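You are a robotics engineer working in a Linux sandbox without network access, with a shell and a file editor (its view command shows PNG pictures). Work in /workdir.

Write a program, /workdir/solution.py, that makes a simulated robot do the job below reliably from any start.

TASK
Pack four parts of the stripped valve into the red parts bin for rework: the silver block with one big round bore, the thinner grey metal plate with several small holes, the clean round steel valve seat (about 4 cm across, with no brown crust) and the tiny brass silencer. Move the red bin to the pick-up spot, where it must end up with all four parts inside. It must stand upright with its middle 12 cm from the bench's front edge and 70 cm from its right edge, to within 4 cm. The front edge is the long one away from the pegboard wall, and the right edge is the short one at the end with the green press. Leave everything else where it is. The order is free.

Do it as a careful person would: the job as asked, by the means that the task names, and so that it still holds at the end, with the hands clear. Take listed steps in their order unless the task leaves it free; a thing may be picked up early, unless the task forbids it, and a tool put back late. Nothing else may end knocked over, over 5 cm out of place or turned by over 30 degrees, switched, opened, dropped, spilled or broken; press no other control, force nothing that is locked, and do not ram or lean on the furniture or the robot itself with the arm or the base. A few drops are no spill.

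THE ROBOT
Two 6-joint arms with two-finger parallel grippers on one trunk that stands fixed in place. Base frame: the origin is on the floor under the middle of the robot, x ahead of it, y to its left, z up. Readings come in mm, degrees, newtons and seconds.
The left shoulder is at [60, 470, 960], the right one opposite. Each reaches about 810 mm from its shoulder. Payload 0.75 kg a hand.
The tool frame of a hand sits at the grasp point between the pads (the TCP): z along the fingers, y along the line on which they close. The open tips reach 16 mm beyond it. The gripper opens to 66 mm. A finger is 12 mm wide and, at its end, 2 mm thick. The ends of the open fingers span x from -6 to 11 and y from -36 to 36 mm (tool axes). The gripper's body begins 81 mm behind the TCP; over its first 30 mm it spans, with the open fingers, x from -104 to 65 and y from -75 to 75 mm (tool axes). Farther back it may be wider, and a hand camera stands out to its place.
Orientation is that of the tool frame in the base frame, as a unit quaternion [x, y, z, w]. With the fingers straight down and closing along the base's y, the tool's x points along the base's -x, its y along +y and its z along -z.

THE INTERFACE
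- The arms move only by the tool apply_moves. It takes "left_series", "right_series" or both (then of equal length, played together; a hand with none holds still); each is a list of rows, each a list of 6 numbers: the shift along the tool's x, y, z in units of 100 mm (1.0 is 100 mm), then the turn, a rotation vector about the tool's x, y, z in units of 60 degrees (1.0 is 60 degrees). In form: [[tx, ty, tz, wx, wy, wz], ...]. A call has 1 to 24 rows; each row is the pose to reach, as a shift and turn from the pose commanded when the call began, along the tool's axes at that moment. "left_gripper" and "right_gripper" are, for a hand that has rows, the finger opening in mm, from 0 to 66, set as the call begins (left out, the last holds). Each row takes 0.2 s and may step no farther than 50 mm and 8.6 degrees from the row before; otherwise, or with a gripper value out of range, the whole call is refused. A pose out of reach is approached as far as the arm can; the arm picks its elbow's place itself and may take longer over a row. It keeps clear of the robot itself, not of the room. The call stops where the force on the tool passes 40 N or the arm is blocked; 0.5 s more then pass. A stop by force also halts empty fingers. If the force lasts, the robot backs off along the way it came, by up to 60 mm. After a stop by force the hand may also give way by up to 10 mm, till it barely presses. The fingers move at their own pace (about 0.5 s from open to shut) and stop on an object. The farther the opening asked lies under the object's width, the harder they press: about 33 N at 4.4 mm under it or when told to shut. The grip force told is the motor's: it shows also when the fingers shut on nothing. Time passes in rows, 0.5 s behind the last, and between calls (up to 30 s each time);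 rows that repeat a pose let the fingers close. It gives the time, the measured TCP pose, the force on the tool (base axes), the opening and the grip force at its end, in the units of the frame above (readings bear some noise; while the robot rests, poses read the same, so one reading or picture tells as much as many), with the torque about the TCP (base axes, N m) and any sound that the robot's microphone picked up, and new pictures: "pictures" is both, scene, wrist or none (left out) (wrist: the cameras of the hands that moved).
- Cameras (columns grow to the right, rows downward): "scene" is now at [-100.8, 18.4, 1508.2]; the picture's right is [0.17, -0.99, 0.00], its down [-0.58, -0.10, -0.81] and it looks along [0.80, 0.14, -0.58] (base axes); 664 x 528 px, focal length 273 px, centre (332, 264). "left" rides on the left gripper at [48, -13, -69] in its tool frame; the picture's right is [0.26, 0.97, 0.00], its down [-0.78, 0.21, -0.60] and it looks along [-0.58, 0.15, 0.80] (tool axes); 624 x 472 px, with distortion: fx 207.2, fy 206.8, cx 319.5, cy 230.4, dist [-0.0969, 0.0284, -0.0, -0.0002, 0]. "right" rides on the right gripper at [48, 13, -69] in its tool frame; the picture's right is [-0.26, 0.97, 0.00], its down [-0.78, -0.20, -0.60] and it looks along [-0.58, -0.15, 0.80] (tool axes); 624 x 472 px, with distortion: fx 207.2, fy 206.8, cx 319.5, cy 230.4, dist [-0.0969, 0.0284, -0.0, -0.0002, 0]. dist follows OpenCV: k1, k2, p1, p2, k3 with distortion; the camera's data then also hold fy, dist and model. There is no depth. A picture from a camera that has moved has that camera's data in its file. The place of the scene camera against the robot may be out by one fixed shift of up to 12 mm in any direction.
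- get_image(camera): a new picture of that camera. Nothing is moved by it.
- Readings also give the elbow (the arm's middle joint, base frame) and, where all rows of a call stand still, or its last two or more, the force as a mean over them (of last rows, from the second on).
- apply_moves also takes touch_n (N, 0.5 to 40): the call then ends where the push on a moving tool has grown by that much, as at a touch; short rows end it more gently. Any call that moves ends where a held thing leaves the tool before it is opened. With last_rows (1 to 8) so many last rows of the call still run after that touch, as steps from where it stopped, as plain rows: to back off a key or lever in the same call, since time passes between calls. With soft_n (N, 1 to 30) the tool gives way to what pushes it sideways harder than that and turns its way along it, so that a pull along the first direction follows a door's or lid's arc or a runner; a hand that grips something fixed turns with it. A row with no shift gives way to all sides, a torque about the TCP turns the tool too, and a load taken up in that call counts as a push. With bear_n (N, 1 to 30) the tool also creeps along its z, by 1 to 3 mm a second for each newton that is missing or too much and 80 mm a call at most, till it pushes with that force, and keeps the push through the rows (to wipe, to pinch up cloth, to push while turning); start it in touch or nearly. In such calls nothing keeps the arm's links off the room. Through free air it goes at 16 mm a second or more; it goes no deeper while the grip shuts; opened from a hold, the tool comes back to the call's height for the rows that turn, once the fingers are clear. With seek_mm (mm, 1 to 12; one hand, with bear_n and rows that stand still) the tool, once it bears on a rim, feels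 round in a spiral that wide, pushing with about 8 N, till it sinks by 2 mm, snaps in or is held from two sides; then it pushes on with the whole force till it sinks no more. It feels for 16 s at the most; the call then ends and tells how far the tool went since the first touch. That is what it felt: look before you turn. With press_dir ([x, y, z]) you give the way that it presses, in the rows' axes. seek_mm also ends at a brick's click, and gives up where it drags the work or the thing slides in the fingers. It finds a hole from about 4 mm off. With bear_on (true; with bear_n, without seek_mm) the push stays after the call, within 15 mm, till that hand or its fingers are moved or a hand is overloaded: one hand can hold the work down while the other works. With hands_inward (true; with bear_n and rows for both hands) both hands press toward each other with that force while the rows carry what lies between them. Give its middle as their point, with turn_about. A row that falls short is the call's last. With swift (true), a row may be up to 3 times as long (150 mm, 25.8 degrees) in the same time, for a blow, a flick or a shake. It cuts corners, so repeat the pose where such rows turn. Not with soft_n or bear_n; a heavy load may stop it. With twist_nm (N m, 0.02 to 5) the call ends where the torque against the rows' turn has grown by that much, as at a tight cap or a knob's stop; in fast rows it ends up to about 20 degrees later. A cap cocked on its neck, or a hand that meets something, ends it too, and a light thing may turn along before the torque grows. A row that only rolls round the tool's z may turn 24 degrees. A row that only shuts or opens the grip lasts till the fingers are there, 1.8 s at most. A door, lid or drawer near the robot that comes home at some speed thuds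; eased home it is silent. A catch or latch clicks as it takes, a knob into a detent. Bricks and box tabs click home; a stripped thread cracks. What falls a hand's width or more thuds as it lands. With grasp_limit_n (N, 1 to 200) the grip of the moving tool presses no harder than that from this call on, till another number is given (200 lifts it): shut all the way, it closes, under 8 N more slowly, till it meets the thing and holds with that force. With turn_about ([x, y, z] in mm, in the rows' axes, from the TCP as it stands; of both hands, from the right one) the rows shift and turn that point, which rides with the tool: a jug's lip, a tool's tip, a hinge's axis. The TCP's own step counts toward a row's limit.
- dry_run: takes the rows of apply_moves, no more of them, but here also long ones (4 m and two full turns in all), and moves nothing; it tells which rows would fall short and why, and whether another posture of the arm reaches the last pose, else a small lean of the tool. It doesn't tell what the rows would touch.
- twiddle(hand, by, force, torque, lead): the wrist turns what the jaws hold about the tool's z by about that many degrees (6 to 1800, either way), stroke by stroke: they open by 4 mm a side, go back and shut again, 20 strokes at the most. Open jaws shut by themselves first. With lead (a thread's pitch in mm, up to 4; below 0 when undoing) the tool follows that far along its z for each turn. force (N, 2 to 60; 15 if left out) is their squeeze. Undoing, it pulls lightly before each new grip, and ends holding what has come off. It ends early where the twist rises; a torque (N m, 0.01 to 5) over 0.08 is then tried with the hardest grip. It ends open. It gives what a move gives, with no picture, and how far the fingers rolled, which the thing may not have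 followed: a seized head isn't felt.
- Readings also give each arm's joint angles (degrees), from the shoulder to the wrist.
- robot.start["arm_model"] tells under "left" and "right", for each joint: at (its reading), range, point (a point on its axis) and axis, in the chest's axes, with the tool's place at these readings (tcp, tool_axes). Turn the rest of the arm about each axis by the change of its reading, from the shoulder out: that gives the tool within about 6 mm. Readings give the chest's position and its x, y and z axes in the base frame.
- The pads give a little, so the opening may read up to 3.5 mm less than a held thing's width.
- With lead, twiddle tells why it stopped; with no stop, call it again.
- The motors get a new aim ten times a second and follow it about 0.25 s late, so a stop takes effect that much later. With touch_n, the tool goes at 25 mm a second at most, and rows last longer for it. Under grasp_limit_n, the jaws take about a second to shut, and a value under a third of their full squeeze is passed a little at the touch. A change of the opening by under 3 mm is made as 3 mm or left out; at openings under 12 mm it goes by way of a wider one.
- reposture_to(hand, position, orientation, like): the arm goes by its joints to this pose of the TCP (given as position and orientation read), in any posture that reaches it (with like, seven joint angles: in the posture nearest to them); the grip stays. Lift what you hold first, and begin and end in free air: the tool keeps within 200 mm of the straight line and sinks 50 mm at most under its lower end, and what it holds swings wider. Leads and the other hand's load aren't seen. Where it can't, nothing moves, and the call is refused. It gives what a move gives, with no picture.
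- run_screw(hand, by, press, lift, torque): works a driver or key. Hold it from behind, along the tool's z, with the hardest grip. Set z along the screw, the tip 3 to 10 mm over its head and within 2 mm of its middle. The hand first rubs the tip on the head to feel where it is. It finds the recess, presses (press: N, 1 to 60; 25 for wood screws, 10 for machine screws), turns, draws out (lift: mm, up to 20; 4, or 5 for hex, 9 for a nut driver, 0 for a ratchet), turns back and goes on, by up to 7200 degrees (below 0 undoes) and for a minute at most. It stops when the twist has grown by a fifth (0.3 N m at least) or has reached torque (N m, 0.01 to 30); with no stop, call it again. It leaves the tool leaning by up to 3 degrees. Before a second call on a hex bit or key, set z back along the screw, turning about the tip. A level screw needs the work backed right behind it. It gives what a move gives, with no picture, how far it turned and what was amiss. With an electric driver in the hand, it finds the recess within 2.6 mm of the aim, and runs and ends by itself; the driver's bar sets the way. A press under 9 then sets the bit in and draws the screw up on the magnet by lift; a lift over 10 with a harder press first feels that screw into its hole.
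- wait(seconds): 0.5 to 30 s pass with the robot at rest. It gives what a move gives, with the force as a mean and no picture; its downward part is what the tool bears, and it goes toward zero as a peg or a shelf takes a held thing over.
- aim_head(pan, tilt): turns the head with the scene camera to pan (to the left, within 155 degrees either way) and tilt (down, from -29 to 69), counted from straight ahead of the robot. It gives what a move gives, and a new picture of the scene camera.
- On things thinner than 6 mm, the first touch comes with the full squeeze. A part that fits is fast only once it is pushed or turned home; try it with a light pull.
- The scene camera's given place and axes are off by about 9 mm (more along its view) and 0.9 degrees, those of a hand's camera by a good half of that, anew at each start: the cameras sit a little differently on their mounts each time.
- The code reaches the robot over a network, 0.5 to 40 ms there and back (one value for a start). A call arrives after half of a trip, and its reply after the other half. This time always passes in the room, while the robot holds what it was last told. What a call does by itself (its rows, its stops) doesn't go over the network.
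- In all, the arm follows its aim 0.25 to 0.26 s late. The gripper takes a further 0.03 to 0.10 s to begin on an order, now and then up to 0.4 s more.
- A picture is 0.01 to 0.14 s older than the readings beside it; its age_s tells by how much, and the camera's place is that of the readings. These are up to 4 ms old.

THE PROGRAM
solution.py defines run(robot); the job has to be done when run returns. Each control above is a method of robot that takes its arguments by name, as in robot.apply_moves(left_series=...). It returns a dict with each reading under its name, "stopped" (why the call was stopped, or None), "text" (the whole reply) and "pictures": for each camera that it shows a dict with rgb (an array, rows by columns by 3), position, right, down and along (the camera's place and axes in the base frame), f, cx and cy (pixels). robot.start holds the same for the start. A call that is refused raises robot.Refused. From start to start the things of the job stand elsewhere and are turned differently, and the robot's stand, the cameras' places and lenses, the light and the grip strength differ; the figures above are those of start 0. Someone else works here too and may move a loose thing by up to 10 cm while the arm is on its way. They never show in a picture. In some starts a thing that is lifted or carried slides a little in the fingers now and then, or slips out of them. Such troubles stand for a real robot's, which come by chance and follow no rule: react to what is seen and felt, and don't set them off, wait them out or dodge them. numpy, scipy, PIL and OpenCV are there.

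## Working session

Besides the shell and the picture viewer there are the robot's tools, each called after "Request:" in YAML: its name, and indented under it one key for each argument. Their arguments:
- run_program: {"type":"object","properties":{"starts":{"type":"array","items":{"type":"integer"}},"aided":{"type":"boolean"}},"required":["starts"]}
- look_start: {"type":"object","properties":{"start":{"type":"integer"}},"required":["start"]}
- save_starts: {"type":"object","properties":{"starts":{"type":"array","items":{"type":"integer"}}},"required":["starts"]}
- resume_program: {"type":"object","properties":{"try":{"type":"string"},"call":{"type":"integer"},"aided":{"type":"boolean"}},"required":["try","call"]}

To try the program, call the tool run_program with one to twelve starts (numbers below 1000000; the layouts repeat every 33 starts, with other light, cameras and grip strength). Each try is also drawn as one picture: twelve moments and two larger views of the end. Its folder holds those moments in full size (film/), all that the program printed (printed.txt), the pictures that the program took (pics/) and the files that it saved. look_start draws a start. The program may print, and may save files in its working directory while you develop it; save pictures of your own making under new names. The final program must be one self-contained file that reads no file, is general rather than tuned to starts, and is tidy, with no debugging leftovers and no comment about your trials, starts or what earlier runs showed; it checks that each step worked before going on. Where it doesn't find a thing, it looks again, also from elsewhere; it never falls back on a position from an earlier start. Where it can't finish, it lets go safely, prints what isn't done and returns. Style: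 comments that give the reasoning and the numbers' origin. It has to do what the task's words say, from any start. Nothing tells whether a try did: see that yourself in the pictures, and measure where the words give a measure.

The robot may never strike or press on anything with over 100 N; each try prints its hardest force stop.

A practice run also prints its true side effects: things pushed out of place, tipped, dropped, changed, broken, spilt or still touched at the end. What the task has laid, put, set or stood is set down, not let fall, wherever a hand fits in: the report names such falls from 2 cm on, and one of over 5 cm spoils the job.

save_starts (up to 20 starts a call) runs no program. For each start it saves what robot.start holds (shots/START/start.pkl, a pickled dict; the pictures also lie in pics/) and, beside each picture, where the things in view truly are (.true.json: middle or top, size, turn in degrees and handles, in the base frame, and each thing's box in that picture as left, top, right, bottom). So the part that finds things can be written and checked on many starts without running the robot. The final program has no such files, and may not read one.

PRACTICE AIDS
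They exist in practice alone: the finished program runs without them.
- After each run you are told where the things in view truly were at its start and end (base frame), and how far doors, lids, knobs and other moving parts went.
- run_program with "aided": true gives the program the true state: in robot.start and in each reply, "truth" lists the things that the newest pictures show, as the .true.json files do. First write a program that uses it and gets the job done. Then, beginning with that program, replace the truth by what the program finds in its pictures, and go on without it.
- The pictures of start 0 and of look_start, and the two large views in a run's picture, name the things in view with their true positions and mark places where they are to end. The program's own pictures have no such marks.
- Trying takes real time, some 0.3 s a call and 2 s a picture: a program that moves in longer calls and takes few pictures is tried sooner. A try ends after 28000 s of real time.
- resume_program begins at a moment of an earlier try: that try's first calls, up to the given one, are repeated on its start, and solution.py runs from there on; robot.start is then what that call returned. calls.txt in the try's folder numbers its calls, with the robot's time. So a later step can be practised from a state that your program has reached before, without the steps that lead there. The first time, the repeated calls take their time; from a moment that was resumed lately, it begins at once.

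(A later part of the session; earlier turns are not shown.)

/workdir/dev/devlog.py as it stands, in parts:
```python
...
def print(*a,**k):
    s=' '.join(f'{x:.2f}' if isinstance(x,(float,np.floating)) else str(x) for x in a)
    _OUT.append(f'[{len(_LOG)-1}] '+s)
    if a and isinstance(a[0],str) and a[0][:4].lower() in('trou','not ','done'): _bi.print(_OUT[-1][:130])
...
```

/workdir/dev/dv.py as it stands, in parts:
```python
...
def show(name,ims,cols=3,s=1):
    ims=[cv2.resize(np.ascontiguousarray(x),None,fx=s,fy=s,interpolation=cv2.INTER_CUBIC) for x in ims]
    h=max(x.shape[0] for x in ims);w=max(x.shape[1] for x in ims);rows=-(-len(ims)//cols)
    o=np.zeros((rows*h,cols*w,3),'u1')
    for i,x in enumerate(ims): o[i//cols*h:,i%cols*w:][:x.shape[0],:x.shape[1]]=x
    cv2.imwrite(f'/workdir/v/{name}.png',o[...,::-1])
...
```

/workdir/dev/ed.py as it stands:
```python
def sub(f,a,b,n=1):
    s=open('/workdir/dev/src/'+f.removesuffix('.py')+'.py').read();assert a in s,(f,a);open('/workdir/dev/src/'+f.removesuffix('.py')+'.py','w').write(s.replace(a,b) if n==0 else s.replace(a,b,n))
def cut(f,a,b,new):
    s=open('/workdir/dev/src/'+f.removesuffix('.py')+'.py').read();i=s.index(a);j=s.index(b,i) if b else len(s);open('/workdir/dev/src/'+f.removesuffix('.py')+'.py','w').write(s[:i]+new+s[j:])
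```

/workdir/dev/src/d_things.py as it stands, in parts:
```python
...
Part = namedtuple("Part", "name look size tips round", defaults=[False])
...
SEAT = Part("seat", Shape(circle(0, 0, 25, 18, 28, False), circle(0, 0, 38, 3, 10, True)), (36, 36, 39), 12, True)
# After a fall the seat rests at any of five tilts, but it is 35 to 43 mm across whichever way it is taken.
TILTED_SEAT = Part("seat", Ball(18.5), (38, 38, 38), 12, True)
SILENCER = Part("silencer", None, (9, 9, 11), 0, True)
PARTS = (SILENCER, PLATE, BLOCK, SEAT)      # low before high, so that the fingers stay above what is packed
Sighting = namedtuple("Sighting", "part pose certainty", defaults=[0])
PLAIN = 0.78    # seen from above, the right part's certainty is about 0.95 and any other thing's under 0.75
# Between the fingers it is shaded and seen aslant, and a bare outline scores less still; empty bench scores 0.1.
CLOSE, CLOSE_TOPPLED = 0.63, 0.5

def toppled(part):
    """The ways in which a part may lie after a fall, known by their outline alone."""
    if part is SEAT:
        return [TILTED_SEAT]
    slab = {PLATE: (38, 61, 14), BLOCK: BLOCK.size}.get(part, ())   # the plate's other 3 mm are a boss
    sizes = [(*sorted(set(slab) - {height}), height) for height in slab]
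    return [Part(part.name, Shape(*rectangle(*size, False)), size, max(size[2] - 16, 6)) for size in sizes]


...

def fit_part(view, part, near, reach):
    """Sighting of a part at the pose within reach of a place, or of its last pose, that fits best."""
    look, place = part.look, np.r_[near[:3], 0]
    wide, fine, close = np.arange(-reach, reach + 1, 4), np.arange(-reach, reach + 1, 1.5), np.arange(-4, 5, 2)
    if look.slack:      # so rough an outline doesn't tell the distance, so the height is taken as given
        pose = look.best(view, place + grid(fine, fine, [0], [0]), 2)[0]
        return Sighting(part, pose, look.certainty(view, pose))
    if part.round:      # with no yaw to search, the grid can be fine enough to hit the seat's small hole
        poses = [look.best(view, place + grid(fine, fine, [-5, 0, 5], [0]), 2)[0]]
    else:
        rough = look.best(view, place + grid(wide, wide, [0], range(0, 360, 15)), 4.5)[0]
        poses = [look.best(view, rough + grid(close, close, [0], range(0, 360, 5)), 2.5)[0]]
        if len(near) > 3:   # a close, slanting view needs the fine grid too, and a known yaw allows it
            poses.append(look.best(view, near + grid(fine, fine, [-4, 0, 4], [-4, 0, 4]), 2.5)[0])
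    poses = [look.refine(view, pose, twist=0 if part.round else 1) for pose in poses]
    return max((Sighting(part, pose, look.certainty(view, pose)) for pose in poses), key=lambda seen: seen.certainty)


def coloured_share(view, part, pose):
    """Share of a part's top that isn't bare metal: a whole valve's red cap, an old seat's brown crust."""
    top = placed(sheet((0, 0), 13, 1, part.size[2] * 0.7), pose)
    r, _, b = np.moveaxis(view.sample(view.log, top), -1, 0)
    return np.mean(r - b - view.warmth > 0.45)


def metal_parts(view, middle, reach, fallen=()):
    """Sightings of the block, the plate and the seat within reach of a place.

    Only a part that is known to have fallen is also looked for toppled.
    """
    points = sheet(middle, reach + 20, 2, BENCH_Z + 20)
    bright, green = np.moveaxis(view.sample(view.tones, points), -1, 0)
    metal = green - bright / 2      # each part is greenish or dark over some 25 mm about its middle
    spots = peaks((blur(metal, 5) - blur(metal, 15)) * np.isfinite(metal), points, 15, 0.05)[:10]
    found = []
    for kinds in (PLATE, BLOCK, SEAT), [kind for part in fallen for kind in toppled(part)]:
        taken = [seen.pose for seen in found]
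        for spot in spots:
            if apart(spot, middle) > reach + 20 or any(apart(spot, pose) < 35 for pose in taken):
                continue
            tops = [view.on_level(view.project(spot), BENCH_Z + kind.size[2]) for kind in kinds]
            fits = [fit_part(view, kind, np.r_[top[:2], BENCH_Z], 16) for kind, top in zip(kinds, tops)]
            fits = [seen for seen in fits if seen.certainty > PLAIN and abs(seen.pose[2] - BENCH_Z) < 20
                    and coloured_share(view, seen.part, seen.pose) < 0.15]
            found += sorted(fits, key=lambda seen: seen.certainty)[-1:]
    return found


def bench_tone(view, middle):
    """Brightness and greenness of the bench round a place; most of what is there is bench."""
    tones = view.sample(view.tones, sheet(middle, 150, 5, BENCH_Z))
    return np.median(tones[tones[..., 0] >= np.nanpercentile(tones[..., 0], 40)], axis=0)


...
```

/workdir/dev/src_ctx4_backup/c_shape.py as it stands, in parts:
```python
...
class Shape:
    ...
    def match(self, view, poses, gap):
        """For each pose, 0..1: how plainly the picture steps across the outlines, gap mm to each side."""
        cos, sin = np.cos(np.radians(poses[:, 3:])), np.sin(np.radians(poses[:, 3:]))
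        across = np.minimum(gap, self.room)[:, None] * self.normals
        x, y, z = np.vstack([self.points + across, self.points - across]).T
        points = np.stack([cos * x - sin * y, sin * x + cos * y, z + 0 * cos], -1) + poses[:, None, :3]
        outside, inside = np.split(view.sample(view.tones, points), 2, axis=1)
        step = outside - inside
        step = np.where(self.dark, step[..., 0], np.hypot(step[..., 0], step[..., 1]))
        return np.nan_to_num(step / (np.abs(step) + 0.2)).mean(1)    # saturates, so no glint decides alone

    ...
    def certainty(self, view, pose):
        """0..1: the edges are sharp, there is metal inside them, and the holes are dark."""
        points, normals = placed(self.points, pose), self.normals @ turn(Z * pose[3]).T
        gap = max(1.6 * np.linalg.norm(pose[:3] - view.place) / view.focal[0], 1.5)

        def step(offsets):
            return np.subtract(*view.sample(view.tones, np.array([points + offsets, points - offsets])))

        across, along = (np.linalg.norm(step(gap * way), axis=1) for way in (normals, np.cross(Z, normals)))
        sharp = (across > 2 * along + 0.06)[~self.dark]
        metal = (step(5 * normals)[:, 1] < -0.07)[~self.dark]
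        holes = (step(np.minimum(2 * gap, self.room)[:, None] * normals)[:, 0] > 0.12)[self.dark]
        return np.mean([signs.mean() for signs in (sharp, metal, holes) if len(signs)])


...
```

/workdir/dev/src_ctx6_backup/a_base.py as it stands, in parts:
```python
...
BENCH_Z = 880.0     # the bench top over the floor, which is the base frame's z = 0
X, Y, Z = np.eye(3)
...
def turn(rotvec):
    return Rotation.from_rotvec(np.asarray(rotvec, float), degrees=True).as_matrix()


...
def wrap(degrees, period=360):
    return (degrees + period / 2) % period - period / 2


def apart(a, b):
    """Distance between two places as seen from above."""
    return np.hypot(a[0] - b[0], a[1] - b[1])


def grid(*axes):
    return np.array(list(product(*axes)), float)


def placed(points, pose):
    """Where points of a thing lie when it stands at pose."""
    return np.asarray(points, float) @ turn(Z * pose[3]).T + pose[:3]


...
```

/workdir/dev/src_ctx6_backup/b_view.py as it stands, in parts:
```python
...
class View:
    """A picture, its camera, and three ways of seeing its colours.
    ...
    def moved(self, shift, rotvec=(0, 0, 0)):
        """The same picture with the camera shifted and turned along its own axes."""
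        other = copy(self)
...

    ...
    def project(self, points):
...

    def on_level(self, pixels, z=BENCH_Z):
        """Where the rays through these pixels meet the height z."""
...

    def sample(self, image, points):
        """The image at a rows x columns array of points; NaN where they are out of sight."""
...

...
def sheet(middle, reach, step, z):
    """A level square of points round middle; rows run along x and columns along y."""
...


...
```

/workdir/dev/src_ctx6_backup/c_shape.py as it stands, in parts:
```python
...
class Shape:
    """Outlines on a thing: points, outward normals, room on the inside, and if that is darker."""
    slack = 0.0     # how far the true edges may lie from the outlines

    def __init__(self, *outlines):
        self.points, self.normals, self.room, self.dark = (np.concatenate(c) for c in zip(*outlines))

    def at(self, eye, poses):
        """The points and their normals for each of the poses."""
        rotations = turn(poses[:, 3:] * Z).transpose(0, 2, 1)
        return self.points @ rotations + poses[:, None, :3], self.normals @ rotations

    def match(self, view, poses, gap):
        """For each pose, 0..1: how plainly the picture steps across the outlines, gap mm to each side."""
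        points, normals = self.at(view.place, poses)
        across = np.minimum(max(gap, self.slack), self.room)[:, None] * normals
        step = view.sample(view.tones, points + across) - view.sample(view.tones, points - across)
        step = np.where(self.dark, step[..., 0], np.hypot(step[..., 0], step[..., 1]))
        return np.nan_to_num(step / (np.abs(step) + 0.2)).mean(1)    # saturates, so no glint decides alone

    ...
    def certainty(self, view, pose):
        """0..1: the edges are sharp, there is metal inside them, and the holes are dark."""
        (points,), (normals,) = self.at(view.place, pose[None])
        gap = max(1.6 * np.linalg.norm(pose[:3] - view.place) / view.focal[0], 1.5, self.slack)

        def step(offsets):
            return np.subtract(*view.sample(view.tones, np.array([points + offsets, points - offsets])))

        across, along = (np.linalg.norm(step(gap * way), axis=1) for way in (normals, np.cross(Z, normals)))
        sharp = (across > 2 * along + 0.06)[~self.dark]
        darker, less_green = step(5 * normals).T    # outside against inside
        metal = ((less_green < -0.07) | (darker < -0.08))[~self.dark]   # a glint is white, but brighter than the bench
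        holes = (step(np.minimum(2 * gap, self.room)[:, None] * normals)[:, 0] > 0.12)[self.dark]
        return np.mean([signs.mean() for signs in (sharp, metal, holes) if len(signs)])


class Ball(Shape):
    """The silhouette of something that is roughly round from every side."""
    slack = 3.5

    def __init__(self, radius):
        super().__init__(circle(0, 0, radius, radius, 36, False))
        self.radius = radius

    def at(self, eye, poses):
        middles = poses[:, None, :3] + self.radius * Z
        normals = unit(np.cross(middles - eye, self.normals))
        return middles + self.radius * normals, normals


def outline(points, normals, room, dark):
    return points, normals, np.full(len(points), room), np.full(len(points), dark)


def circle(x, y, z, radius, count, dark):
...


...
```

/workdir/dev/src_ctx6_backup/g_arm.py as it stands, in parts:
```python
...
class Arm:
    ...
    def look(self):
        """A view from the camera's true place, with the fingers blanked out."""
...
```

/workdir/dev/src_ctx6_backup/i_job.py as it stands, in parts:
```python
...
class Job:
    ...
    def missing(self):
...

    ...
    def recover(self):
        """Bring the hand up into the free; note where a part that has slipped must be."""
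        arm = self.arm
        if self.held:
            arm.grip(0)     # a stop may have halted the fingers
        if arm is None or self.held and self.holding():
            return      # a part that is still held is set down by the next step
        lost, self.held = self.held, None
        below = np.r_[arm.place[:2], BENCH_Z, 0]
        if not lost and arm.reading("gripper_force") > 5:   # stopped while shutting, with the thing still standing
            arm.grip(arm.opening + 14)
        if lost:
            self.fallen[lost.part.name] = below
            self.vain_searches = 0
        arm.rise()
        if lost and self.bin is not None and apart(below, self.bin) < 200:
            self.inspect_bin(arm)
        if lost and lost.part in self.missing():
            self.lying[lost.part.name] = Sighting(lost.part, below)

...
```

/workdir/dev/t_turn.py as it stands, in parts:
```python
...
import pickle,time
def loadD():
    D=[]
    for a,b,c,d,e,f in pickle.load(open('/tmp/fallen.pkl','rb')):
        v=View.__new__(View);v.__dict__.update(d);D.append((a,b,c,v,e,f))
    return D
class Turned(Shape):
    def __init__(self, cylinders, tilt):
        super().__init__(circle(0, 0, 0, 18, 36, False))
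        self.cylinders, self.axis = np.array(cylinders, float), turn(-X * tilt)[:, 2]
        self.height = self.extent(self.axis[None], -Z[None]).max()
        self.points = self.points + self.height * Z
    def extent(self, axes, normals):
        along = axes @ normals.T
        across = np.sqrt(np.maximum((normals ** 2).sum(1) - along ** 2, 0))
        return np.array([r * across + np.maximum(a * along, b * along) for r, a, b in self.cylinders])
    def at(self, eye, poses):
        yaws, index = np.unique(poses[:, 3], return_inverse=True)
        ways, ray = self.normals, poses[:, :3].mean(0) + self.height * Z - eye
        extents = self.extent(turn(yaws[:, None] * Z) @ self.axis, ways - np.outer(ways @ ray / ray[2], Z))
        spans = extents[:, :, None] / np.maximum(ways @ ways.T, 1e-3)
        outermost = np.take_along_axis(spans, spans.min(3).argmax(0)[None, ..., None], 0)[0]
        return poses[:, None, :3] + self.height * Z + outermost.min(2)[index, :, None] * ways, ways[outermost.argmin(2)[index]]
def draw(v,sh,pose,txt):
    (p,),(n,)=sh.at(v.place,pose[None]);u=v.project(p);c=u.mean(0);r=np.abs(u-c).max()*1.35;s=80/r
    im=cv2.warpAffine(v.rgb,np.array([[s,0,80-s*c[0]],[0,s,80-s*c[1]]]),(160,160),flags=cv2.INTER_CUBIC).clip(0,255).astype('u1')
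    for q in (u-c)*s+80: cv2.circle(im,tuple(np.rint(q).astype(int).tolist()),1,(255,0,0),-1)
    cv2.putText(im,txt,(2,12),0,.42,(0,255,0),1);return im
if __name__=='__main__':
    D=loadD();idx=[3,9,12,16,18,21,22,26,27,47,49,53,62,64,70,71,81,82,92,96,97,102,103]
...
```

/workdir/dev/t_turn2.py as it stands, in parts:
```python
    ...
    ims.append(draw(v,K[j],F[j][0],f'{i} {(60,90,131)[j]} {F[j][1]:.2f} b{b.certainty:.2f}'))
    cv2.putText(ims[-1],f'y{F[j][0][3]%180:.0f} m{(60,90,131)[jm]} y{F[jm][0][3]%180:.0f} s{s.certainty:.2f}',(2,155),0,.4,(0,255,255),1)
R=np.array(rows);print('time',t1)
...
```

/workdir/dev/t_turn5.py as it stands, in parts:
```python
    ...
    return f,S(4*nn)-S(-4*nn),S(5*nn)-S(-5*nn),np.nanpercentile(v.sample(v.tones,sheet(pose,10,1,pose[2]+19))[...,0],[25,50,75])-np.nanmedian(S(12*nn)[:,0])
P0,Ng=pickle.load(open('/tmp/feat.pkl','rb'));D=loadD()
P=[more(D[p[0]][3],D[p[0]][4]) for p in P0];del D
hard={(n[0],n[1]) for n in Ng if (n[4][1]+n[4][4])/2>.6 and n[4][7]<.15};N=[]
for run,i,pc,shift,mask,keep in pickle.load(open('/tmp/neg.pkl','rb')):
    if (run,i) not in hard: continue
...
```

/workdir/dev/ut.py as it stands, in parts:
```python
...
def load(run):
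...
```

```bash
cd /workdir/dev; python - <<'E'
from ed import *
sub('c_shape','''    slack = 0.0     # how far the true edges may lie from the outlines

    def __init__''','''
    def __init__''')
sub('c_shape','np.minimum(max(gap, self.slack), self.room)','np.minimum(gap, self.room)')
sub('c_shape','/ view.focal[0], 1.5, self.slack)','/ view.focal[0], 1.5)')
sub('c_shape','''        darker, less_green = step(5 * normals).T    # outside against inside
        metal = ((less_green < -0.07) | (darker < -0.08))[~self.dark]   # a glint is white, but brighter than the bench
''','''        metal = self.is_metal(*-step(5 * normals).T)[~self.dark]
''')
cut('c_shape','class Ball(Shape):','def outline(','''    def is_metal(self, brighter, greener):
        """Judged by the inside against the outside. A glint is white, but brighter than the bench."""
        return (greener > 0.07) | (brighter > 0.08)


class Turned(Shape):
    """The silhouette of a stack of cylinders (radius, from, to) that lies with its axis tilted toward y."""

    def __init__(self, cylinders, tilt):
        self.cylinders, self.axis = cylinders, turn(-X * tilt)[:, 2]
        self.height = self.extents(self.axis[None], -Z[None]).max()
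        super().__init__(circle(0, 0, self.height, self.height, 36, False))

    def extents(self, axes, normals):
        """How far each cylinder reaches along each normal, for each direction of the axis."""
        along = axes @ normals.T
        across = np.sqrt(np.maximum((normals ** 2).sum(1) - along ** 2, 0))
        return np.array([r * across + np.maximum(start * along, end * along) for r, start, end in self.cylinders])

    def at(self, eye, poses):
        """Cast from eye onto the level of the middle: the outermost cylinder's nearest tangent in each direction."""
        yaws, index = np.unique(poses[:, 3], return_inverse=True)
        ways, ray = self.normals, poses[:, :3].mean(0) + self.height * Z - eye
        tangents = self.extents(turn(yaws[:, None] * Z) @ self.axis, ways - np.outer(ways @ ray / ray[2], Z))
        spans = tangents[:, :, None] / np.maximum(ways @ ways.T, 1e-3)      # cylinder, yaw, direction, tangent
        spans = np.take_along_axis(spans, spans.min(3).argmax(0)[None, ..., None], 0)[0]
        return poses[:, None, :3] + self.height * Z + spans.min(2)[index, :, None] * ways, ways[spans.argmin(2)[index]]

    def is_metal(self, brighter, greener):
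        """Round faces mirror the red bin, so only their darkness counts: 0.6 and more in the median."""
        return brighter < -0.3


''')
s=open('src/c_shape.py').read().replace("if len(signs)])\n\n\n    def is_metal","if len(signs)])\n\n    def is_metal");open('src/c_shape.py','w').write(s)
cut('d_things','# After a fall the seat rests','SILENCER = ','''# After a fall the seat lies on its disc's rim like a wheel, or leans on its stub or its nipple.
# Whichever it is, the disc's middle is 19 mm high and the fingers can take it across its 36 mm.
SEAT_PROFILE = ((11.5, -17.5, 0), (17.5, -7, 7), (8.5, 0, 17.5), (5.5, 0, 20.5))   # stub, disc, nipple, its tip
LYING_SEATS = [Part("seat", Turned(SEAT_PROFILE, tilt), (36, 40, 38), 12) for tilt in (90, 60, 131)]
''')
sub('d_things','return [TILTED_SEAT]','return LYING_SEATS')
cut('d_things','    if look.slack:','    if part.round:','''    if part in LYING_SEATS:     # from afar its silhouette doesn't tell its distance, and from close by not its yaw
        heights, yaws = ([-6, -3, 0, 3, 6], near[3] + np.array([0, 180])) if len(near) > 3 else ([0], range(0, 360, 10))
        pose = look.best(view, place + grid(fine[::2], fine[::2], heights, yaws), 3)[0]
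        pose = look.best(view, pose + grid(close / 2, close / 2, heights, close), 1.5)[0]
        return Sighting(part, pose, look.certainty(view, pose))
''')
cut('d_things','def coloured_share','def metal_parts','''def is_bare_metal(view, seen):
    """Not a whole valve's red cap or an old seat's brown crust, nor, where only an outline fits, a black coil."""
    top = placed(sheet((0, 0), 13, 1, seen.part.size[2] * 0.7), seen.pose)
    r, g, b = np.moveaxis(view.sample(view.log, top), -1, 0)
    black = bench_tone(view, seen.pose)[0] - (r + g + b) / 3 > 1.25     # steel is 0.9 under the bench, a coil 1.5
    return np.mean(r - b - view.warmth > 0.45) < 0.15 and (seen.part in PARTS or black.mean() < 0.45)


''')
sub('d_things','and coloured_share(view, seen.part, seen.pose) < 0.15]','and is_bare_metal(view, seen)]')
E
sed -n 1,95p src/c_shape.py | sed -n '36,60p'; sed -n 283,296p src/i_job.py
cat > t_lie.py <<'E'
from dv import *
import pickle,time,warnings
warnings.simplefilter('ignore')
src=open('t_turn.py').read();exec(src[src.index('def loadD'):src.index('class Turned')]);exec(src[src.index('def draw'):src.index("if __name__")])
def best(v,p):
    F=[fit_part(v,k,np.r_[p[:2],880],16) for k in LYING_SEATS];return max(F,key=lambda s:s.certainty),F
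def black(v,s):
    top = placed(sheet((0, 0), 13, 1, s.part.size[2] * 0.7), s.pose);return np.mean(bench_tone(v,s.pose)[0]-v.sample(v.tones,top)[...,0]>1.25)
np.set_printoptions(precision=2)
if __name__=='__main__':
    out=[]
    for i,(run,n,tag,v,c,yaw) in enumerate(loadD()):
        if 'sight' in tag or i in (28,31,32,36,38,39,42,43,56,83,84,85): continue
        s,F=best(v,c);out.append((s.certainty,black(v,s)));print(i,f'{s.certainty:.2f}',(90,60,131)[LYING_SEATS.index(s.part)],f'y{s.pose[3]%180:.0f}',' '.join(f'{f.certainty:.2f}/{f.pose[3]%180:.0f}' for f in F),is_bare_metal(v,s),end=' | ' if len(out)%3 else '\n')
    out=np.array(out);print('\ncert',np.sort(out[:,0])[:12],'black',np.sort(out[:,1])[-5:])
    P0,Ng=pickle.load(open('/tmp/feat.pkl','rb'));hard={(n[0],n[1]) for n in Ng if (n[4][1]+n[4][4])/2>.55 and n[4][7]<.15};N=[]
    for run,i,pc,shift,mask,keep in pickle.load(open('/tmp/neg.pkl','rb')):
        if (run,i) not in hard: continue
        pc['rgb']=cv2.imdecode(pc['rgb'],1);v=View(pc).moved(shift);m=np.unpackbits(mask)[:v.red.size].reshape(v.red.shape)>0
        v.log[m]=v.tones[m]=v.red[m]=np.nan
        for sp,ff,name in keep:
            s,F=best(v,v.on_level(v.project(sp),BENCH_Z+38));N.append((s.certainty,black(v,s),is_bare_metal(v,s),ff,sp[1],name))
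    N.sort(reverse=True)
    print('rejected as black',[(round(float(n[0]),2),round(float(n[1]),2)) for n in N if not n[2]][:14])
    for n in [n for n in N if n[2]][:12]: print('%.2f black %.2f %s f%.0f y%.0f %s'%n)
E
python t_lie.py
```

```text
                if np.array_equal(pose, before):
                    break
        return pose

    def certainty(self, view, pose):
        """0..1: the edges are sharp, there is metal inside them, and the holes are dark."""
        (points,), (normals,) = self.at(view.place, pose[None])
        gap = max(1.6 * np.linalg.norm(pose[:3] - view.place) / view.focal[0], 1.5)

        def step(offsets):
            return np.subtract(*view.sample(view.tones, np.array([points + offsets, points - offsets])))

        across, along = (np.linalg.norm(step(gap * way), axis=1) for way in (normals, np.cross(Z, normals)))
        sharp = (across > 2 * along + 0.06)[~self.dark]
        metal = self.is_metal(*-step(5 * normals).T)[~self.dark]
        holes = (step(np.minimum(2 * gap, self.room)[:, None] * normals)[:, 0] > 0.12)[self.dark]
        return np.mean([signs.mean() for signs in (sharp, metal, holes) if len(signs)])

    def is_metal(self, brighter, greener):
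        """Judged by the inside against the outside. A glint is white, but brighter than the bench."""
        return (greener > 0.07) | (brighter > 0.08)


class Turned(Shape):
    """The silhouette of a stack of cylinders (radius, from, to) that lies with its axis tilted toward y."""
        else:
            self.hand_over()

    def sight(self, part, pose, reach=12):
        """The part's pose in a close view."""
        view = self.arm.look()
        seen = brass_speck(view, pose, 2 * reach, pose[2]) if part is SILENCER else fit_part(view, part, pose, reach)
        if part is SEAT and part.name in self.fallen and seen.certainty < PLAIN:     # from afar it seemed to stand
            seen = fit_part(view, TILTED_SEAT, np.r_[pose[:2], BENCH_Z], reach)
        print("sight", part.name, seen and seen.pose - pose, seen and seen.certainty)  #dev
        if seen is None or (part is not SILENCER and seen.certainty < (CLOSE if part in PARTS else CLOSE_TOPPLED)):
            raise Trouble(f"the {part.name} is no longer under the hand")
        return seen.pose

0 0.92 90 y62 0.92/62 0.65/158 0.92/34 True | 1 0.79 131 y4 0.58/42 0.76/24 0.79/4 True | 7 0.90 90 y172 0.90/172 0.85/0 0.89/176 True
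8 0.86 90 y174 0.86/174 0.81/160 0.71/174 True | 13 0.89 60 y178 0.83/2 0.89/178 0.89/34 True | 19 0.90 90 y92 0.90/92 0.90/94 0.90/92 True
23 0.90 131 y8 0.89/154 0.86/108 0.90/8 True | 24 0.82 90 y154 0.82/154 0.72/48 0.76/14 True | 29 0.96 90 y130 0.96/130 0.88/84 0.94/158 True
30 0.90 90 y132 0.90/132 0.88/112 0.83/172 True | 33 0.96 90 y128 0.96/128 0.86/122 0.88/166 True | 34 0.96 90 y130 0.96/130 0.89/152 0.93/164 True
35 0.96 90 y128 0.96/128 0.86/138 0.89/160 True | 37 0.92 90 y130 0.92/130 0.85/78 0.83/70 True | 40 0.94 131 y154 0.93/128 0.83/86 0.94/154 True
41 0.89 90 y134 0.89/134 0.85/106 0.86/172 True | 44 0.97 131 y174 0.90/140 0.94/144 0.97/174 True | 45 0.94 131 y58 0.82/140 0.93/10 0.94/58 True
52 0.85 60 y70 0.83/76 0.85/70 0.72/44 True | 53 0.86 90 y74 0.86/74 0.86/76 0.86/74 True | 54 0.78 60 y162 0.71/162 0.78/162 0.69/20 True
55 0.85 90 y76 0.85/76 0.68/74 0.83/76 True | 57 0.86 90 y70 0.86/70 0.81/164 0.75/164 True | 58 0.88 90 y70 0.88/70 0.78/72 0.88/78 True
59 0.85 90 y72 0.85/72 0.75/66 0.79/70 True | 60 0.76 90 y74 0.76/74 0.68/38 0.76/150 True | 66 0.79 131 y14 0.76/50 0.78/58 0.79/14 True
67 0.89 90 y50 0.89/50 0.86/44 0.89/36 True | 68 0.90 90 y50 0.90/50 0.82/54 0.79/34 True | 72 0.94 131 y136 0.93/130 0.85/96 0.94/136 True
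73 0.90 131 y140 0.85/130 0.83/134 0.90/140 True | 77 0.89 90 y70 0.89/70 0.78/76 0.85/62 True | 78 0.94 131 y60 0.90/70 0.82/76 0.94/60 True
79 0.94 131 y70 0.82/70 0.86/76 0.94/70 True | 86 0.78 90 y16 0.78/16 0.76/10 0.72/62 True | 87 0.81 60 y8 0.74/18 0.81/8 0.74/122 True
88 0.78 90 y14 0.78/14 0.71/22 0.69/18 True | 89 0.76 131 y146 0.36/122 0.69/26 0.76/146 True | 90 0.79 131 y22 0.78/20 0.75/18 0.79/22 True
95 0.89 90 y20 0.89/20 0.83/14 0.86/28 True | 98 0.85 90 y18 0.85/18 0.65/108 0.67/140 True | 99 0.85 131 y42 0.82/18 0.78/154 0.85/42 True
100 0.85 90 y20 0.85/20 0.85/10 0.81/60 True | 
cert [0.76 0.76 0.78 0.78 0.78 0.79 0.79 0.79 0.81 0.82 0.85 0.85] black [0.36 0.37 0.38 0.39 0.4 ]
rejected as black [(0.9, 0.73), (0.88, 0.76), (0.86, 0.77), (0.86, 0.68), (0.85, 0.77), (0.85, 0.74), (0.83, 0.8), (0.83, 0.77), (0.83, 0.77), (0.82, 0.67), (0.81, 0.79), (0.79, 0.82), (0.79, 0.78), (0.78, 0.81)]
0.72 black 0.37 True f77 y292 manifold plate
0.72 black 0.31 True f76 y292 manifold plate
0.71 black 0.20 True f366 y-209 
0.68 black 0.11 True f363 y-140 
0.68 black 0.08 True f148 y238 manifold plate
0.68 black 0.07 True f65 y-22 manifold plate
0.68 black 0.07 True f269 y-209 
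0.67 black 0.19 True f65 y292 manifold plate
0.67 black 0.13 True f89 y270 manifold plate
0.67 black 0.12 True f202 y311 manifold plate
0.67 black 0.08 True f196 y334 manifold plate
0.67 black 0.08 True f77 y309 manifold plate
```

```bash
cd /workdir/dev; cat > t_lie2.py <<'E'
from t_lie import *
D=loadD()
TRUE={}
for rng,y in (((0,6),63),((7,12),172),((13,18),0),((19,22),93),((23,27),153),((29,42),129),((44,51),5),((52,65),73),((66,71),51),((72,76),130),((77,82),69),((86,103),17)):
    for i in range(rng[0],rng[1]+1): TRUE[i]=y
skip=(28,31,32,36,38,39,42,43,56,83,84,85)
def far(v,p,signed,g1,g2,step):
    res=[]
    for part in LYING_SEATS:
        k=part.look;k.dark[:]=signed
        wide=np.arange(-16,17,step);close=np.arange(-3,3.1,1.5);fine=np.arange(-1,1.1,.5)
        a=k.best(v,np.r_[p[:2],880,0]+grid(wide,wide,[0],range(0,360,20)),g1)[0]
        a=k.best(v,a+grid(close,close,[0],range(0,360,10)),g2)[0]
        a,m=k.best(v,a+grid(fine,fine,[0],range(-6,7,3)),g2)
        k.dark[:]=False;res.append((m,part,a))
    m,part,a=max(res,key=lambda r:r[0]);return Sighting(part,a,part.look.certainty(v,a))
for signed,g1,g2,step in ((0,3.5,1.5,3),(1,3.5,1.5,3),(1,4,2,4),(1,4,2.5,4),(1,3,1,3)):
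    R=[]
    for i,(run,n,tag,v,c,yaw) in enumerate(D):
        if 'sight' in tag or i in skip: continue
        s=far(v,c,signed,g1,g2,step);R.append((s.certainty,abs(wrap(s.pose[3]-TRUE[i],180)),i))
    R=np.array(R);print(signed,g1,g2,step,'cert',np.sort(R[:,0])[:9],'yaw err',np.sort(R[:,1])[-8:],R[np.argsort(R[:,1])[-4:],2])
E
python t_lie2.py
```

```text
0 3.5 1.5 3 cert [0.69 0.74 0.75 0.76 0.78 0.78 0.79 0.81 0.81] yaw err [ 3.  3.  3.  3.  3.  5. 19. 20.] [88. 45. 89.  0.]
1 3.5 1.5 3 cert [0.76 0.78 0.78 0.78 0.79 0.81 0.81 0.81 0.82] yaw err [ 3.  4.  4.  4. 12. 20. 41. 87.] [45.  0. 44. 54.]
1 4 2 4 cert [0.75 0.76 0.78 0.78 0.81 0.81 0.81 0.82 0.82] yaw err [ 6.  7.  9. 15. 20. 26. 41. 87.] [ 0. 99. 44. 54.]
1 4 2.5 4 cert [0.75 0.75 0.76 0.78 0.79 0.82 0.82 0.82 0.82] yaw err [ 9. 15. 23. 26. 37. 41. 43. 87.] [23. 44. 60. 54.]
1 3 1 3 cert [0.72 0.74 0.75 0.76 0.76 0.76 0.78 0.78 0.79] yaw err [ 3.  3.  4.  4.  4.  7. 12. 42.] [41. 90. 45. 44.]
```

```bash
cd /workdir/dev; python - <<'E'
from ed import *
cut('d_things','    if part in LYING_SEATS:','    if part.round:','')
sub('d_things','''def fit_part(view, part, near, reach):
    """Sighting of a part at the pose within reach of a place, or of its last pose, that fits best."""
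''','''def fit_lying_seat(view, near, reach):
    """Sighting at the tilt that fits best. From afar a silhouette doesn't tell its distance, close by not its yaw."""
    if len(near) > 3:
        heights, yaws, twists = np.arange(-6, 7, 3), near[3] + np.array([0, 180]), np.arange(-6, 7, 3)
    else:
        heights, yaws, twists = [0], np.arange(0, 360, 20), np.arange(0, 360, 10)
    wide, close = np.arange(-reach, reach + 1, 3), np.arange(-3, 4, 1.5)
    fits = []
    for part in LYING_SEATS:
        pose, _ = part.look.best(view, np.r_[near[:3], 0] + grid(wide, wide, heights, yaws), 3.5)
        pose, _ = part.look.best(view, pose + grid(close, close, np.divide(heights, 2), twists), 1.5)
        fits.append((part, *part.look.best(view, pose + grid(close / 3, close / 3, [0], 2 * close), 1.5)))
    part, pose, _ = max(fits, key=lambda fit: fit[2])
    return Sighting(part, pose, part.look.certainty(view, pose))


def fit_part(view, part, near, reach):
    """Sighting of a part at the pose within reach of a place, or of its last pose, that fits best."""
    if part in LYING_SEATS:
        return fit_lying_seat(view, near, reach)
''')
sub('d_things','return LYING_SEATS','return LYING_SEATS[:1]      # its fit tries the other tilts too')
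sub('d_things','black.mean() < 0.45','black.mean() < 0.55')
sub('d_things','''            fits = [seen for seen in fits if seen.certainty > PLAIN and abs(seen.pose[2] - BENCH_Z) < 20
                    and is_bare_metal(view, seen)]''','''            fits = [seen for seen in fits if seen.certainty > (PLAIN_LYING if seen.part in LYING_SEATS else PLAIN)
                    and abs(seen.pose[2] - BENCH_Z) < 20 and is_bare_metal(view, seen)]''')
sub('d_things','''any other thing's under 0.75
''','''any other thing's under 0.75
PLAIN_LYING = 0.73      # a lying seat scores 0.75 to 0.95, and other bare metal up to 0.72 for it
''')
sub('i_job','seen = fit_part(view, TILTED_SEAT, np.r_[pose[:2], BENCH_Z], reach)','seen = fit_lying_seat(view, np.r_[pose[:2], BENCH_Z], reach)')
E
cat > t_lie3.py <<'E'
from t_lie import *
exec(open('t_lie2.py').read().split('def far')[0].split('\n',1)[1])
ims=[];R=[];F=[]
for i,(run,n,tag,v,c,yaw) in enumerate(D):
    if i in skip: continue
    t0=time.time()
    if 'sight' in tag:
        s=fit_lying_seat(v,np.r_[c[:2],880,TRUE[i]],14);R.append((s.certainty,s.pose[2]))
        ims.append(draw(v,s.part.look,s.pose,f'{i} t{(90,60,131)[LYING_SEATS.index(s.part)]} {s.certainty:.2f} z{s.pose[2]:.0f}'))
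    else:
        s=fit_lying_seat(v,np.r_[c[:2],880],16);b=fit_part(v,SEAT,np.r_[c[:2],880],16)
        F.append((s.certainty,abs(wrap(s.pose[3]-TRUE[i],180)),is_bare_metal(v,s),b.certainty,i))
R=np.array(R);F=np.array(F);print(time.time()-t0,np.sort(R[:,0])[:8]);print(np.sort(F[:,0])[:8],np.sort(F[:,1])[-5:],F[:,2].mean());print(F[F[:,3]>.78][:,[4,0,3]])
show('a',ims,12)
E
python t_lie3.py
```

```text
0.042392730712890625 [0.49 0.6  0.61 0.62 0.68 0.72 0.72 0.72]
[0.69 0.74 0.75 0.76 0.78 0.78 0.79 0.81] [ 3.  3.  5. 19. 20.] 1.0
[[ 13.     0.86   0.89]
 [ 23.     0.89   0.81]
 [ 44.     0.93   0.87]
 [ 45.     0.93   0.84]
 [ 52.     0.82   0.79]
 [ 54.     0.76   0.81]
 [ 57.     0.86   0.81]
 [ 60.     0.69   0.79]
 [ 88.     0.79   0.79]
 [ 95.     0.92   0.81]
 [100.     0.88   0.8 ]]
```

View /workdir/v/a.png

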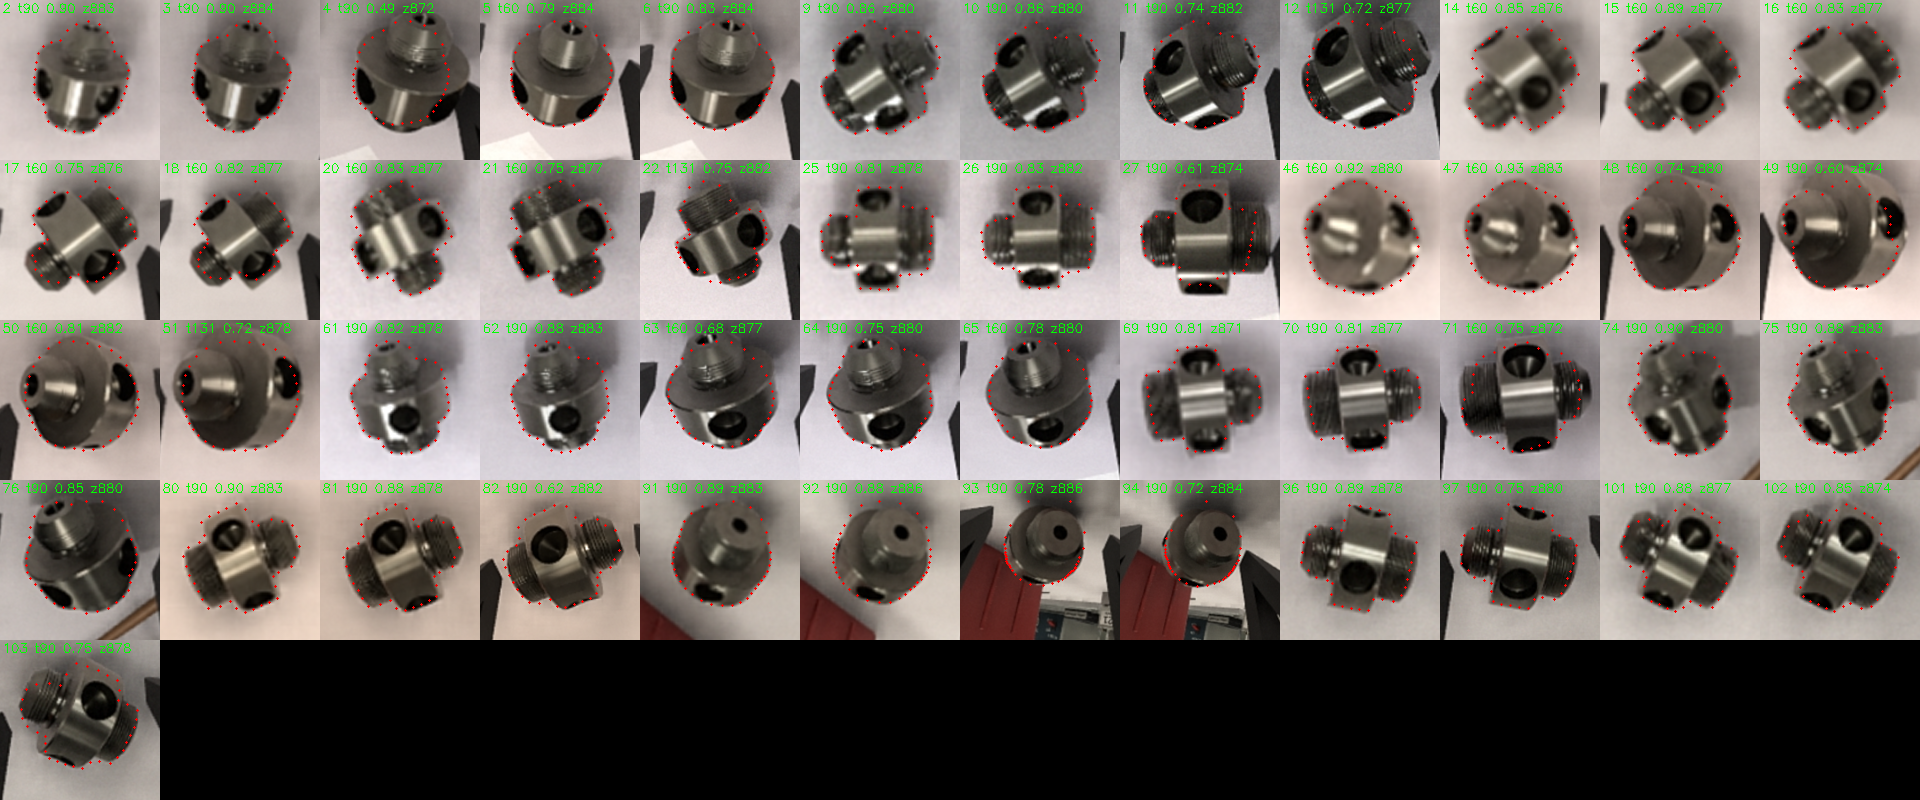

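```bash
cd /workdir/dev; cat > t_lie4.py <<'E'
from t_lie import *
exec(open('t_lie2.py').read().split('def far')[0].split('\n',1)[1])
def mk(sh): 
    C=[[r-sh,a+sh*(a<0),b-sh*(b>0)] for r,a,b in [[12,-18,0],[18,-7.5,7.5],[9,0,18],[6,0,21]]]
    return [Part("seat", Turned(C, tilt), (36, 40, 38), 12) for tilt in (90, 60, 131)]
def fit(view,near,reach,K,g2):
    known=len(near)>3
    yaws, twists = (near[3] + np.array([0, 180]), [0]) if known else (np.arange(0, 360, 20), np.arange(0, 360, 10))
    wide, close = np.arange(-reach, reach + 1, 3), np.arange(-3, 4, 1.5);fits=[]
    for part in K:
        pose, _ = part.look.best(view, np.r_[near[:3], 0] + grid(wide, wide, [0], yaws), 3.5)
        pose, _ = part.look.best(view, pose + grid(close, close, [0], twists), g2)
        fits.append((part, *part.look.best(view, pose + grid(close / 3, close / 3, [0], 2 * close), g2)))
    part, pose, _ = max(fits, key=lambda fit: fit[2])
    return Sighting(part, pose, part.look.certainty(view, pose))
for sh,g2 in ((.5,1.5),(0,1.5),(0.5,2),(0,2)):
    K=mk(sh);ims=[];R=[];F=[]
    for i,(run,n,tag,v,c,yaw) in enumerate(D):
        if i in skip: continue
        if 'sight' in tag:
            s=fit(v,np.r_[c[:2],880,TRUE[i]],14,K,g2);R.append(s.certainty)
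            ims.append(draw(v,s.part.look,s.pose,f'{i} t{(90,60,131)[K.index(s.part)]} {s.certainty:.2f}'))
        else:
            s=fit(v,np.r_[c[:2],880],16,K,g2);F.append((s.certainty,abs(wrap(s.pose[3]-TRUE[i],180))))
    F=np.array(F);print(sh,g2,'close',np.sort(R)[:8],'far',np.sort(F[:,0])[:8],np.sort(F[:,1])[-5:])
show('a',ims[:48],12)
E
python t_lie4.py
```

```text
0.5 1.5 close [0.6  0.61 0.62 0.62 0.68 0.68 0.69 0.69] far [0.69 0.74 0.75 0.76 0.78 0.78 0.79 0.81] [ 3.  3.  5. 19. 20.]
0 1.5 close [0.58 0.61 0.71 0.71 0.72 0.72 0.72 0.74] far [0.6  0.64 0.72 0.74 0.74 0.75 0.75 0.76] [47. 66. 69. 79. 80.]
0.5 2 close [0.61 0.62 0.64 0.64 0.68 0.69 0.69 0.71] far [0.72 0.72 0.74 0.75 0.76 0.78 0.79 0.79] [ 9. 20. 26. 37. 41.]
0 2 close [0.58 0.6  0.65 0.68 0.68 0.71 0.71 0.71] far [0.49 0.64 0.72 0.74 0.74 0.76 0.76 0.78] [42. 50. 66. 67. 80.]
```

View /workdir/v/a.png

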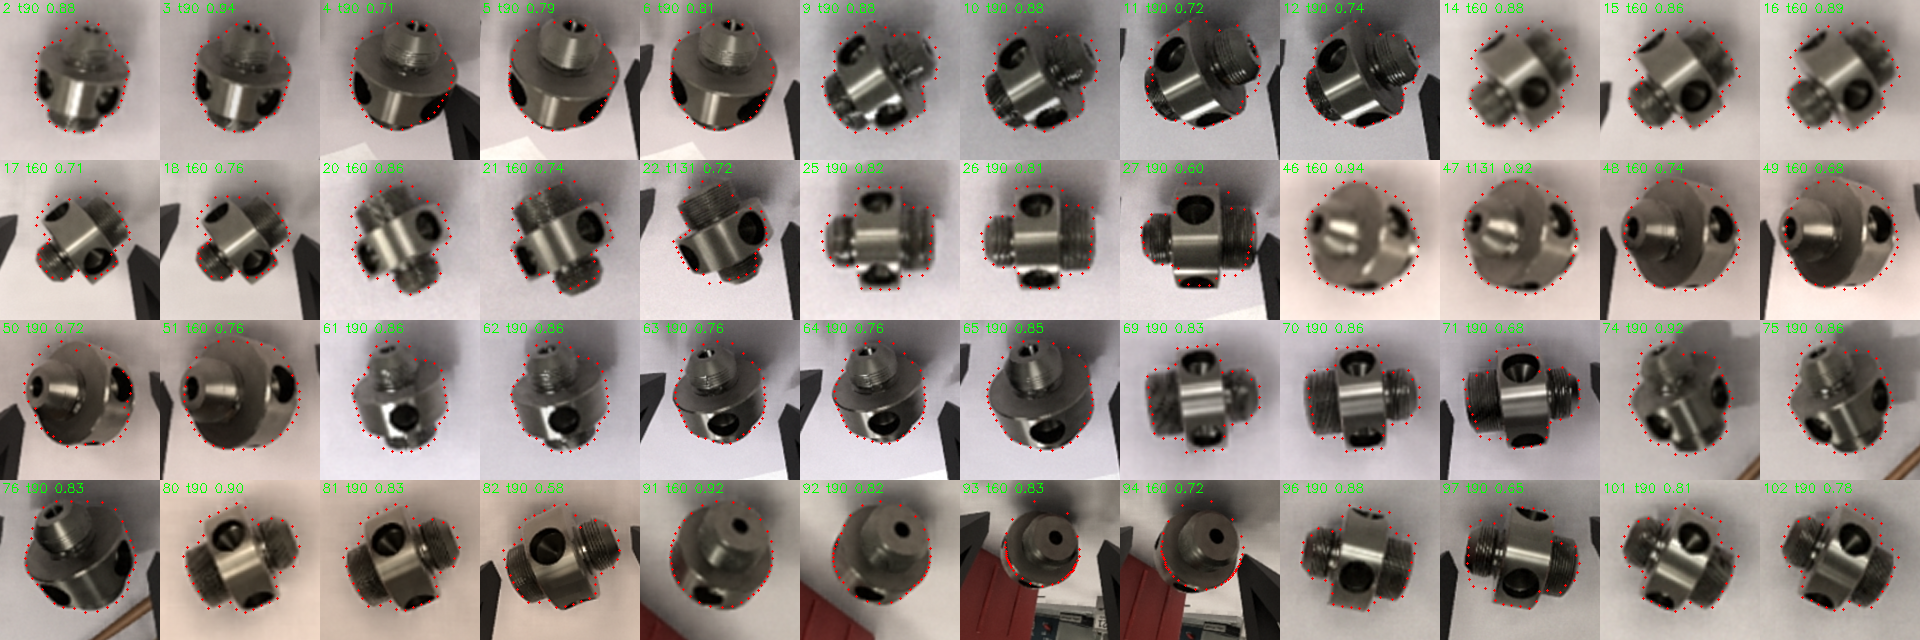

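```bash
cd /workdir/dev; python - <<'E'
from ed import *
cut('d_things','def fit_lying_seat','def fit_part','''def fit_lying_seat(view, near, reach):
    """Sighting at the tilt that fits best.

    A bare silhouette doesn't tell its distance, so the height is taken as given;
    so is a known yaw, which a view along the axis doesn't show.
    """
    yaws, twists = (near[3] + np.array([0, 180]), [0]) if len(near) > 3 else (range(0, 360, 20), range(0, 360, 10))
    wide, close = np.arange(-reach, reach + 1, 3), np.arange(-3, 4, 1.5)
    fits = []
    for part in LYING_SEATS:
        pose, _ = part.look.best(view, np.r_[near[:3], 0] + grid(wide, wide, [0], yaws), 3.5)
        pose, _ = part.look.best(view, pose + grid(close, close, [0], twists), 1.5)
        fits.append((part, *part.look.best(view, pose + grid(close / 3, close / 3, [0], 2 * close), 1.5)))
    part, pose, _ = max(fits, key=lambda fit: fit[2])
    return Sighting(part, pose, part.look.certainty(view, pose))


''')
sub('d_things','''        taken = [seen.pose for seen in found]
''','''        # From afar a lying seat may pass for a standing one, so both are offered.
        taken = [seen.pose for seen in found if seen.part is not SEAT or SEAT not in fallen]
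''')
sub('d_things','''SEAT_PROFILE = ((11.5, -17.5, 0), (17.5, -7, 7), (8.5, 0, 17.5), (5.5, 0, 20.5))   # stub, disc, nipple, its tip
''','''# Its stub, disc, nipple and the nipple's tip, each half a mm under size, as so dark a thing shows in a picture.
SEAT_PROFILE = ((11.5, -17.5, 0), (17.5, -7, 7), (8.5, 0, 17.5), (5.5, 0, 20.5))
''')
sub('i_job','if lost and lost.part in self.missing():','if lost and lost.part.name not in [*self.packed, *self.lying]:')
E
cat > t_lie5.py <<'E'
from t_lie import *
exec(open('t_lie2.py').read().split('def far')[0].split('\n',1)[1])
res=[]
for i,(run,n,tag,v,c,yaw) in enumerate(D):
    if i in skip or 'sight' in tag: continue
    t0=time.time();S=metal_parts(v,c+[30,-20,0],170,[SEAT]);dt=time.time()-t0
    S=sorted([s for s in S if s.part.name=='seat'],key=lambda s:-s.certainty)
    hit=[s for s in S if apart(s.pose,c)<30];bad=[s for s in S if apart(s.pose,c)>=30]
    res.append('miss' if not hit else 'stand' if hit[0].part is SEAT else 'lie' if abs(wrap(hit[0].pose[3]-TRUE[i],180))<25 else 'yaw')
    if res[-1]!='lie' or bad: print(i,res[-1],[(s.pose,round(s.certainty,2)) for s in bad])
import collections;print(collections.Counter(res),dt)
# standing seats, had they fallen
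cnt=collections.Counter();false=[]
for run,i,pc,shift,mask,keep in pickle.load(open('/tmp/neg.pkl','rb'))[::2]:
    pc['rgb']=cv2.imdecode(pc['rgb'],1);v=View(pc).moved(shift);m=np.unpackbits(mask)[:v.red.size].reshape(v.red.shape)>0
    v.log[m]=v.tones[m]=v.red[m]=np.nan;v.rgb=pc['rgb'].astype('f4')
    mid=v.on_level(np.array([330.,150.]))
    S=[s for s in metal_parts(v,mid,170,[SEAT]) if s.part.name=='seat'];st=[s for s in S if s.part is SEAT]
    for s in S:
        if s.part is SEAT: continue
        twin=[t for t in st if apart(t.pose,s.pose)<20]
        if twin: cnt['lying wins' if s.certainty>twin[0].certainty else 'standing wins']+=1
        else: false.append(draw(v,s.part.look,s.pose,f'{run[6:]} {s.certainty:.2f}'))
    cnt['standing']+=len(st)
print(cnt,len(false));show('a',false[:36],12)
E
time python t_lie5.py
```

```text
13 stand []
23 yaw []
30 miss []
41 yaw []
44 yaw []
52 miss []
57 stand []
60 stand []
89 miss []
Counter({'lie': 34, 'stand': 3, 'yaw': 3, 'miss': 3}) 0.9045557975769043
Counter({'standing': 52, 'standing wins': 20, 'lying wins': 5}) 14
real	4m24.240s
user	3m56.479s
sys	0m33.246s
```

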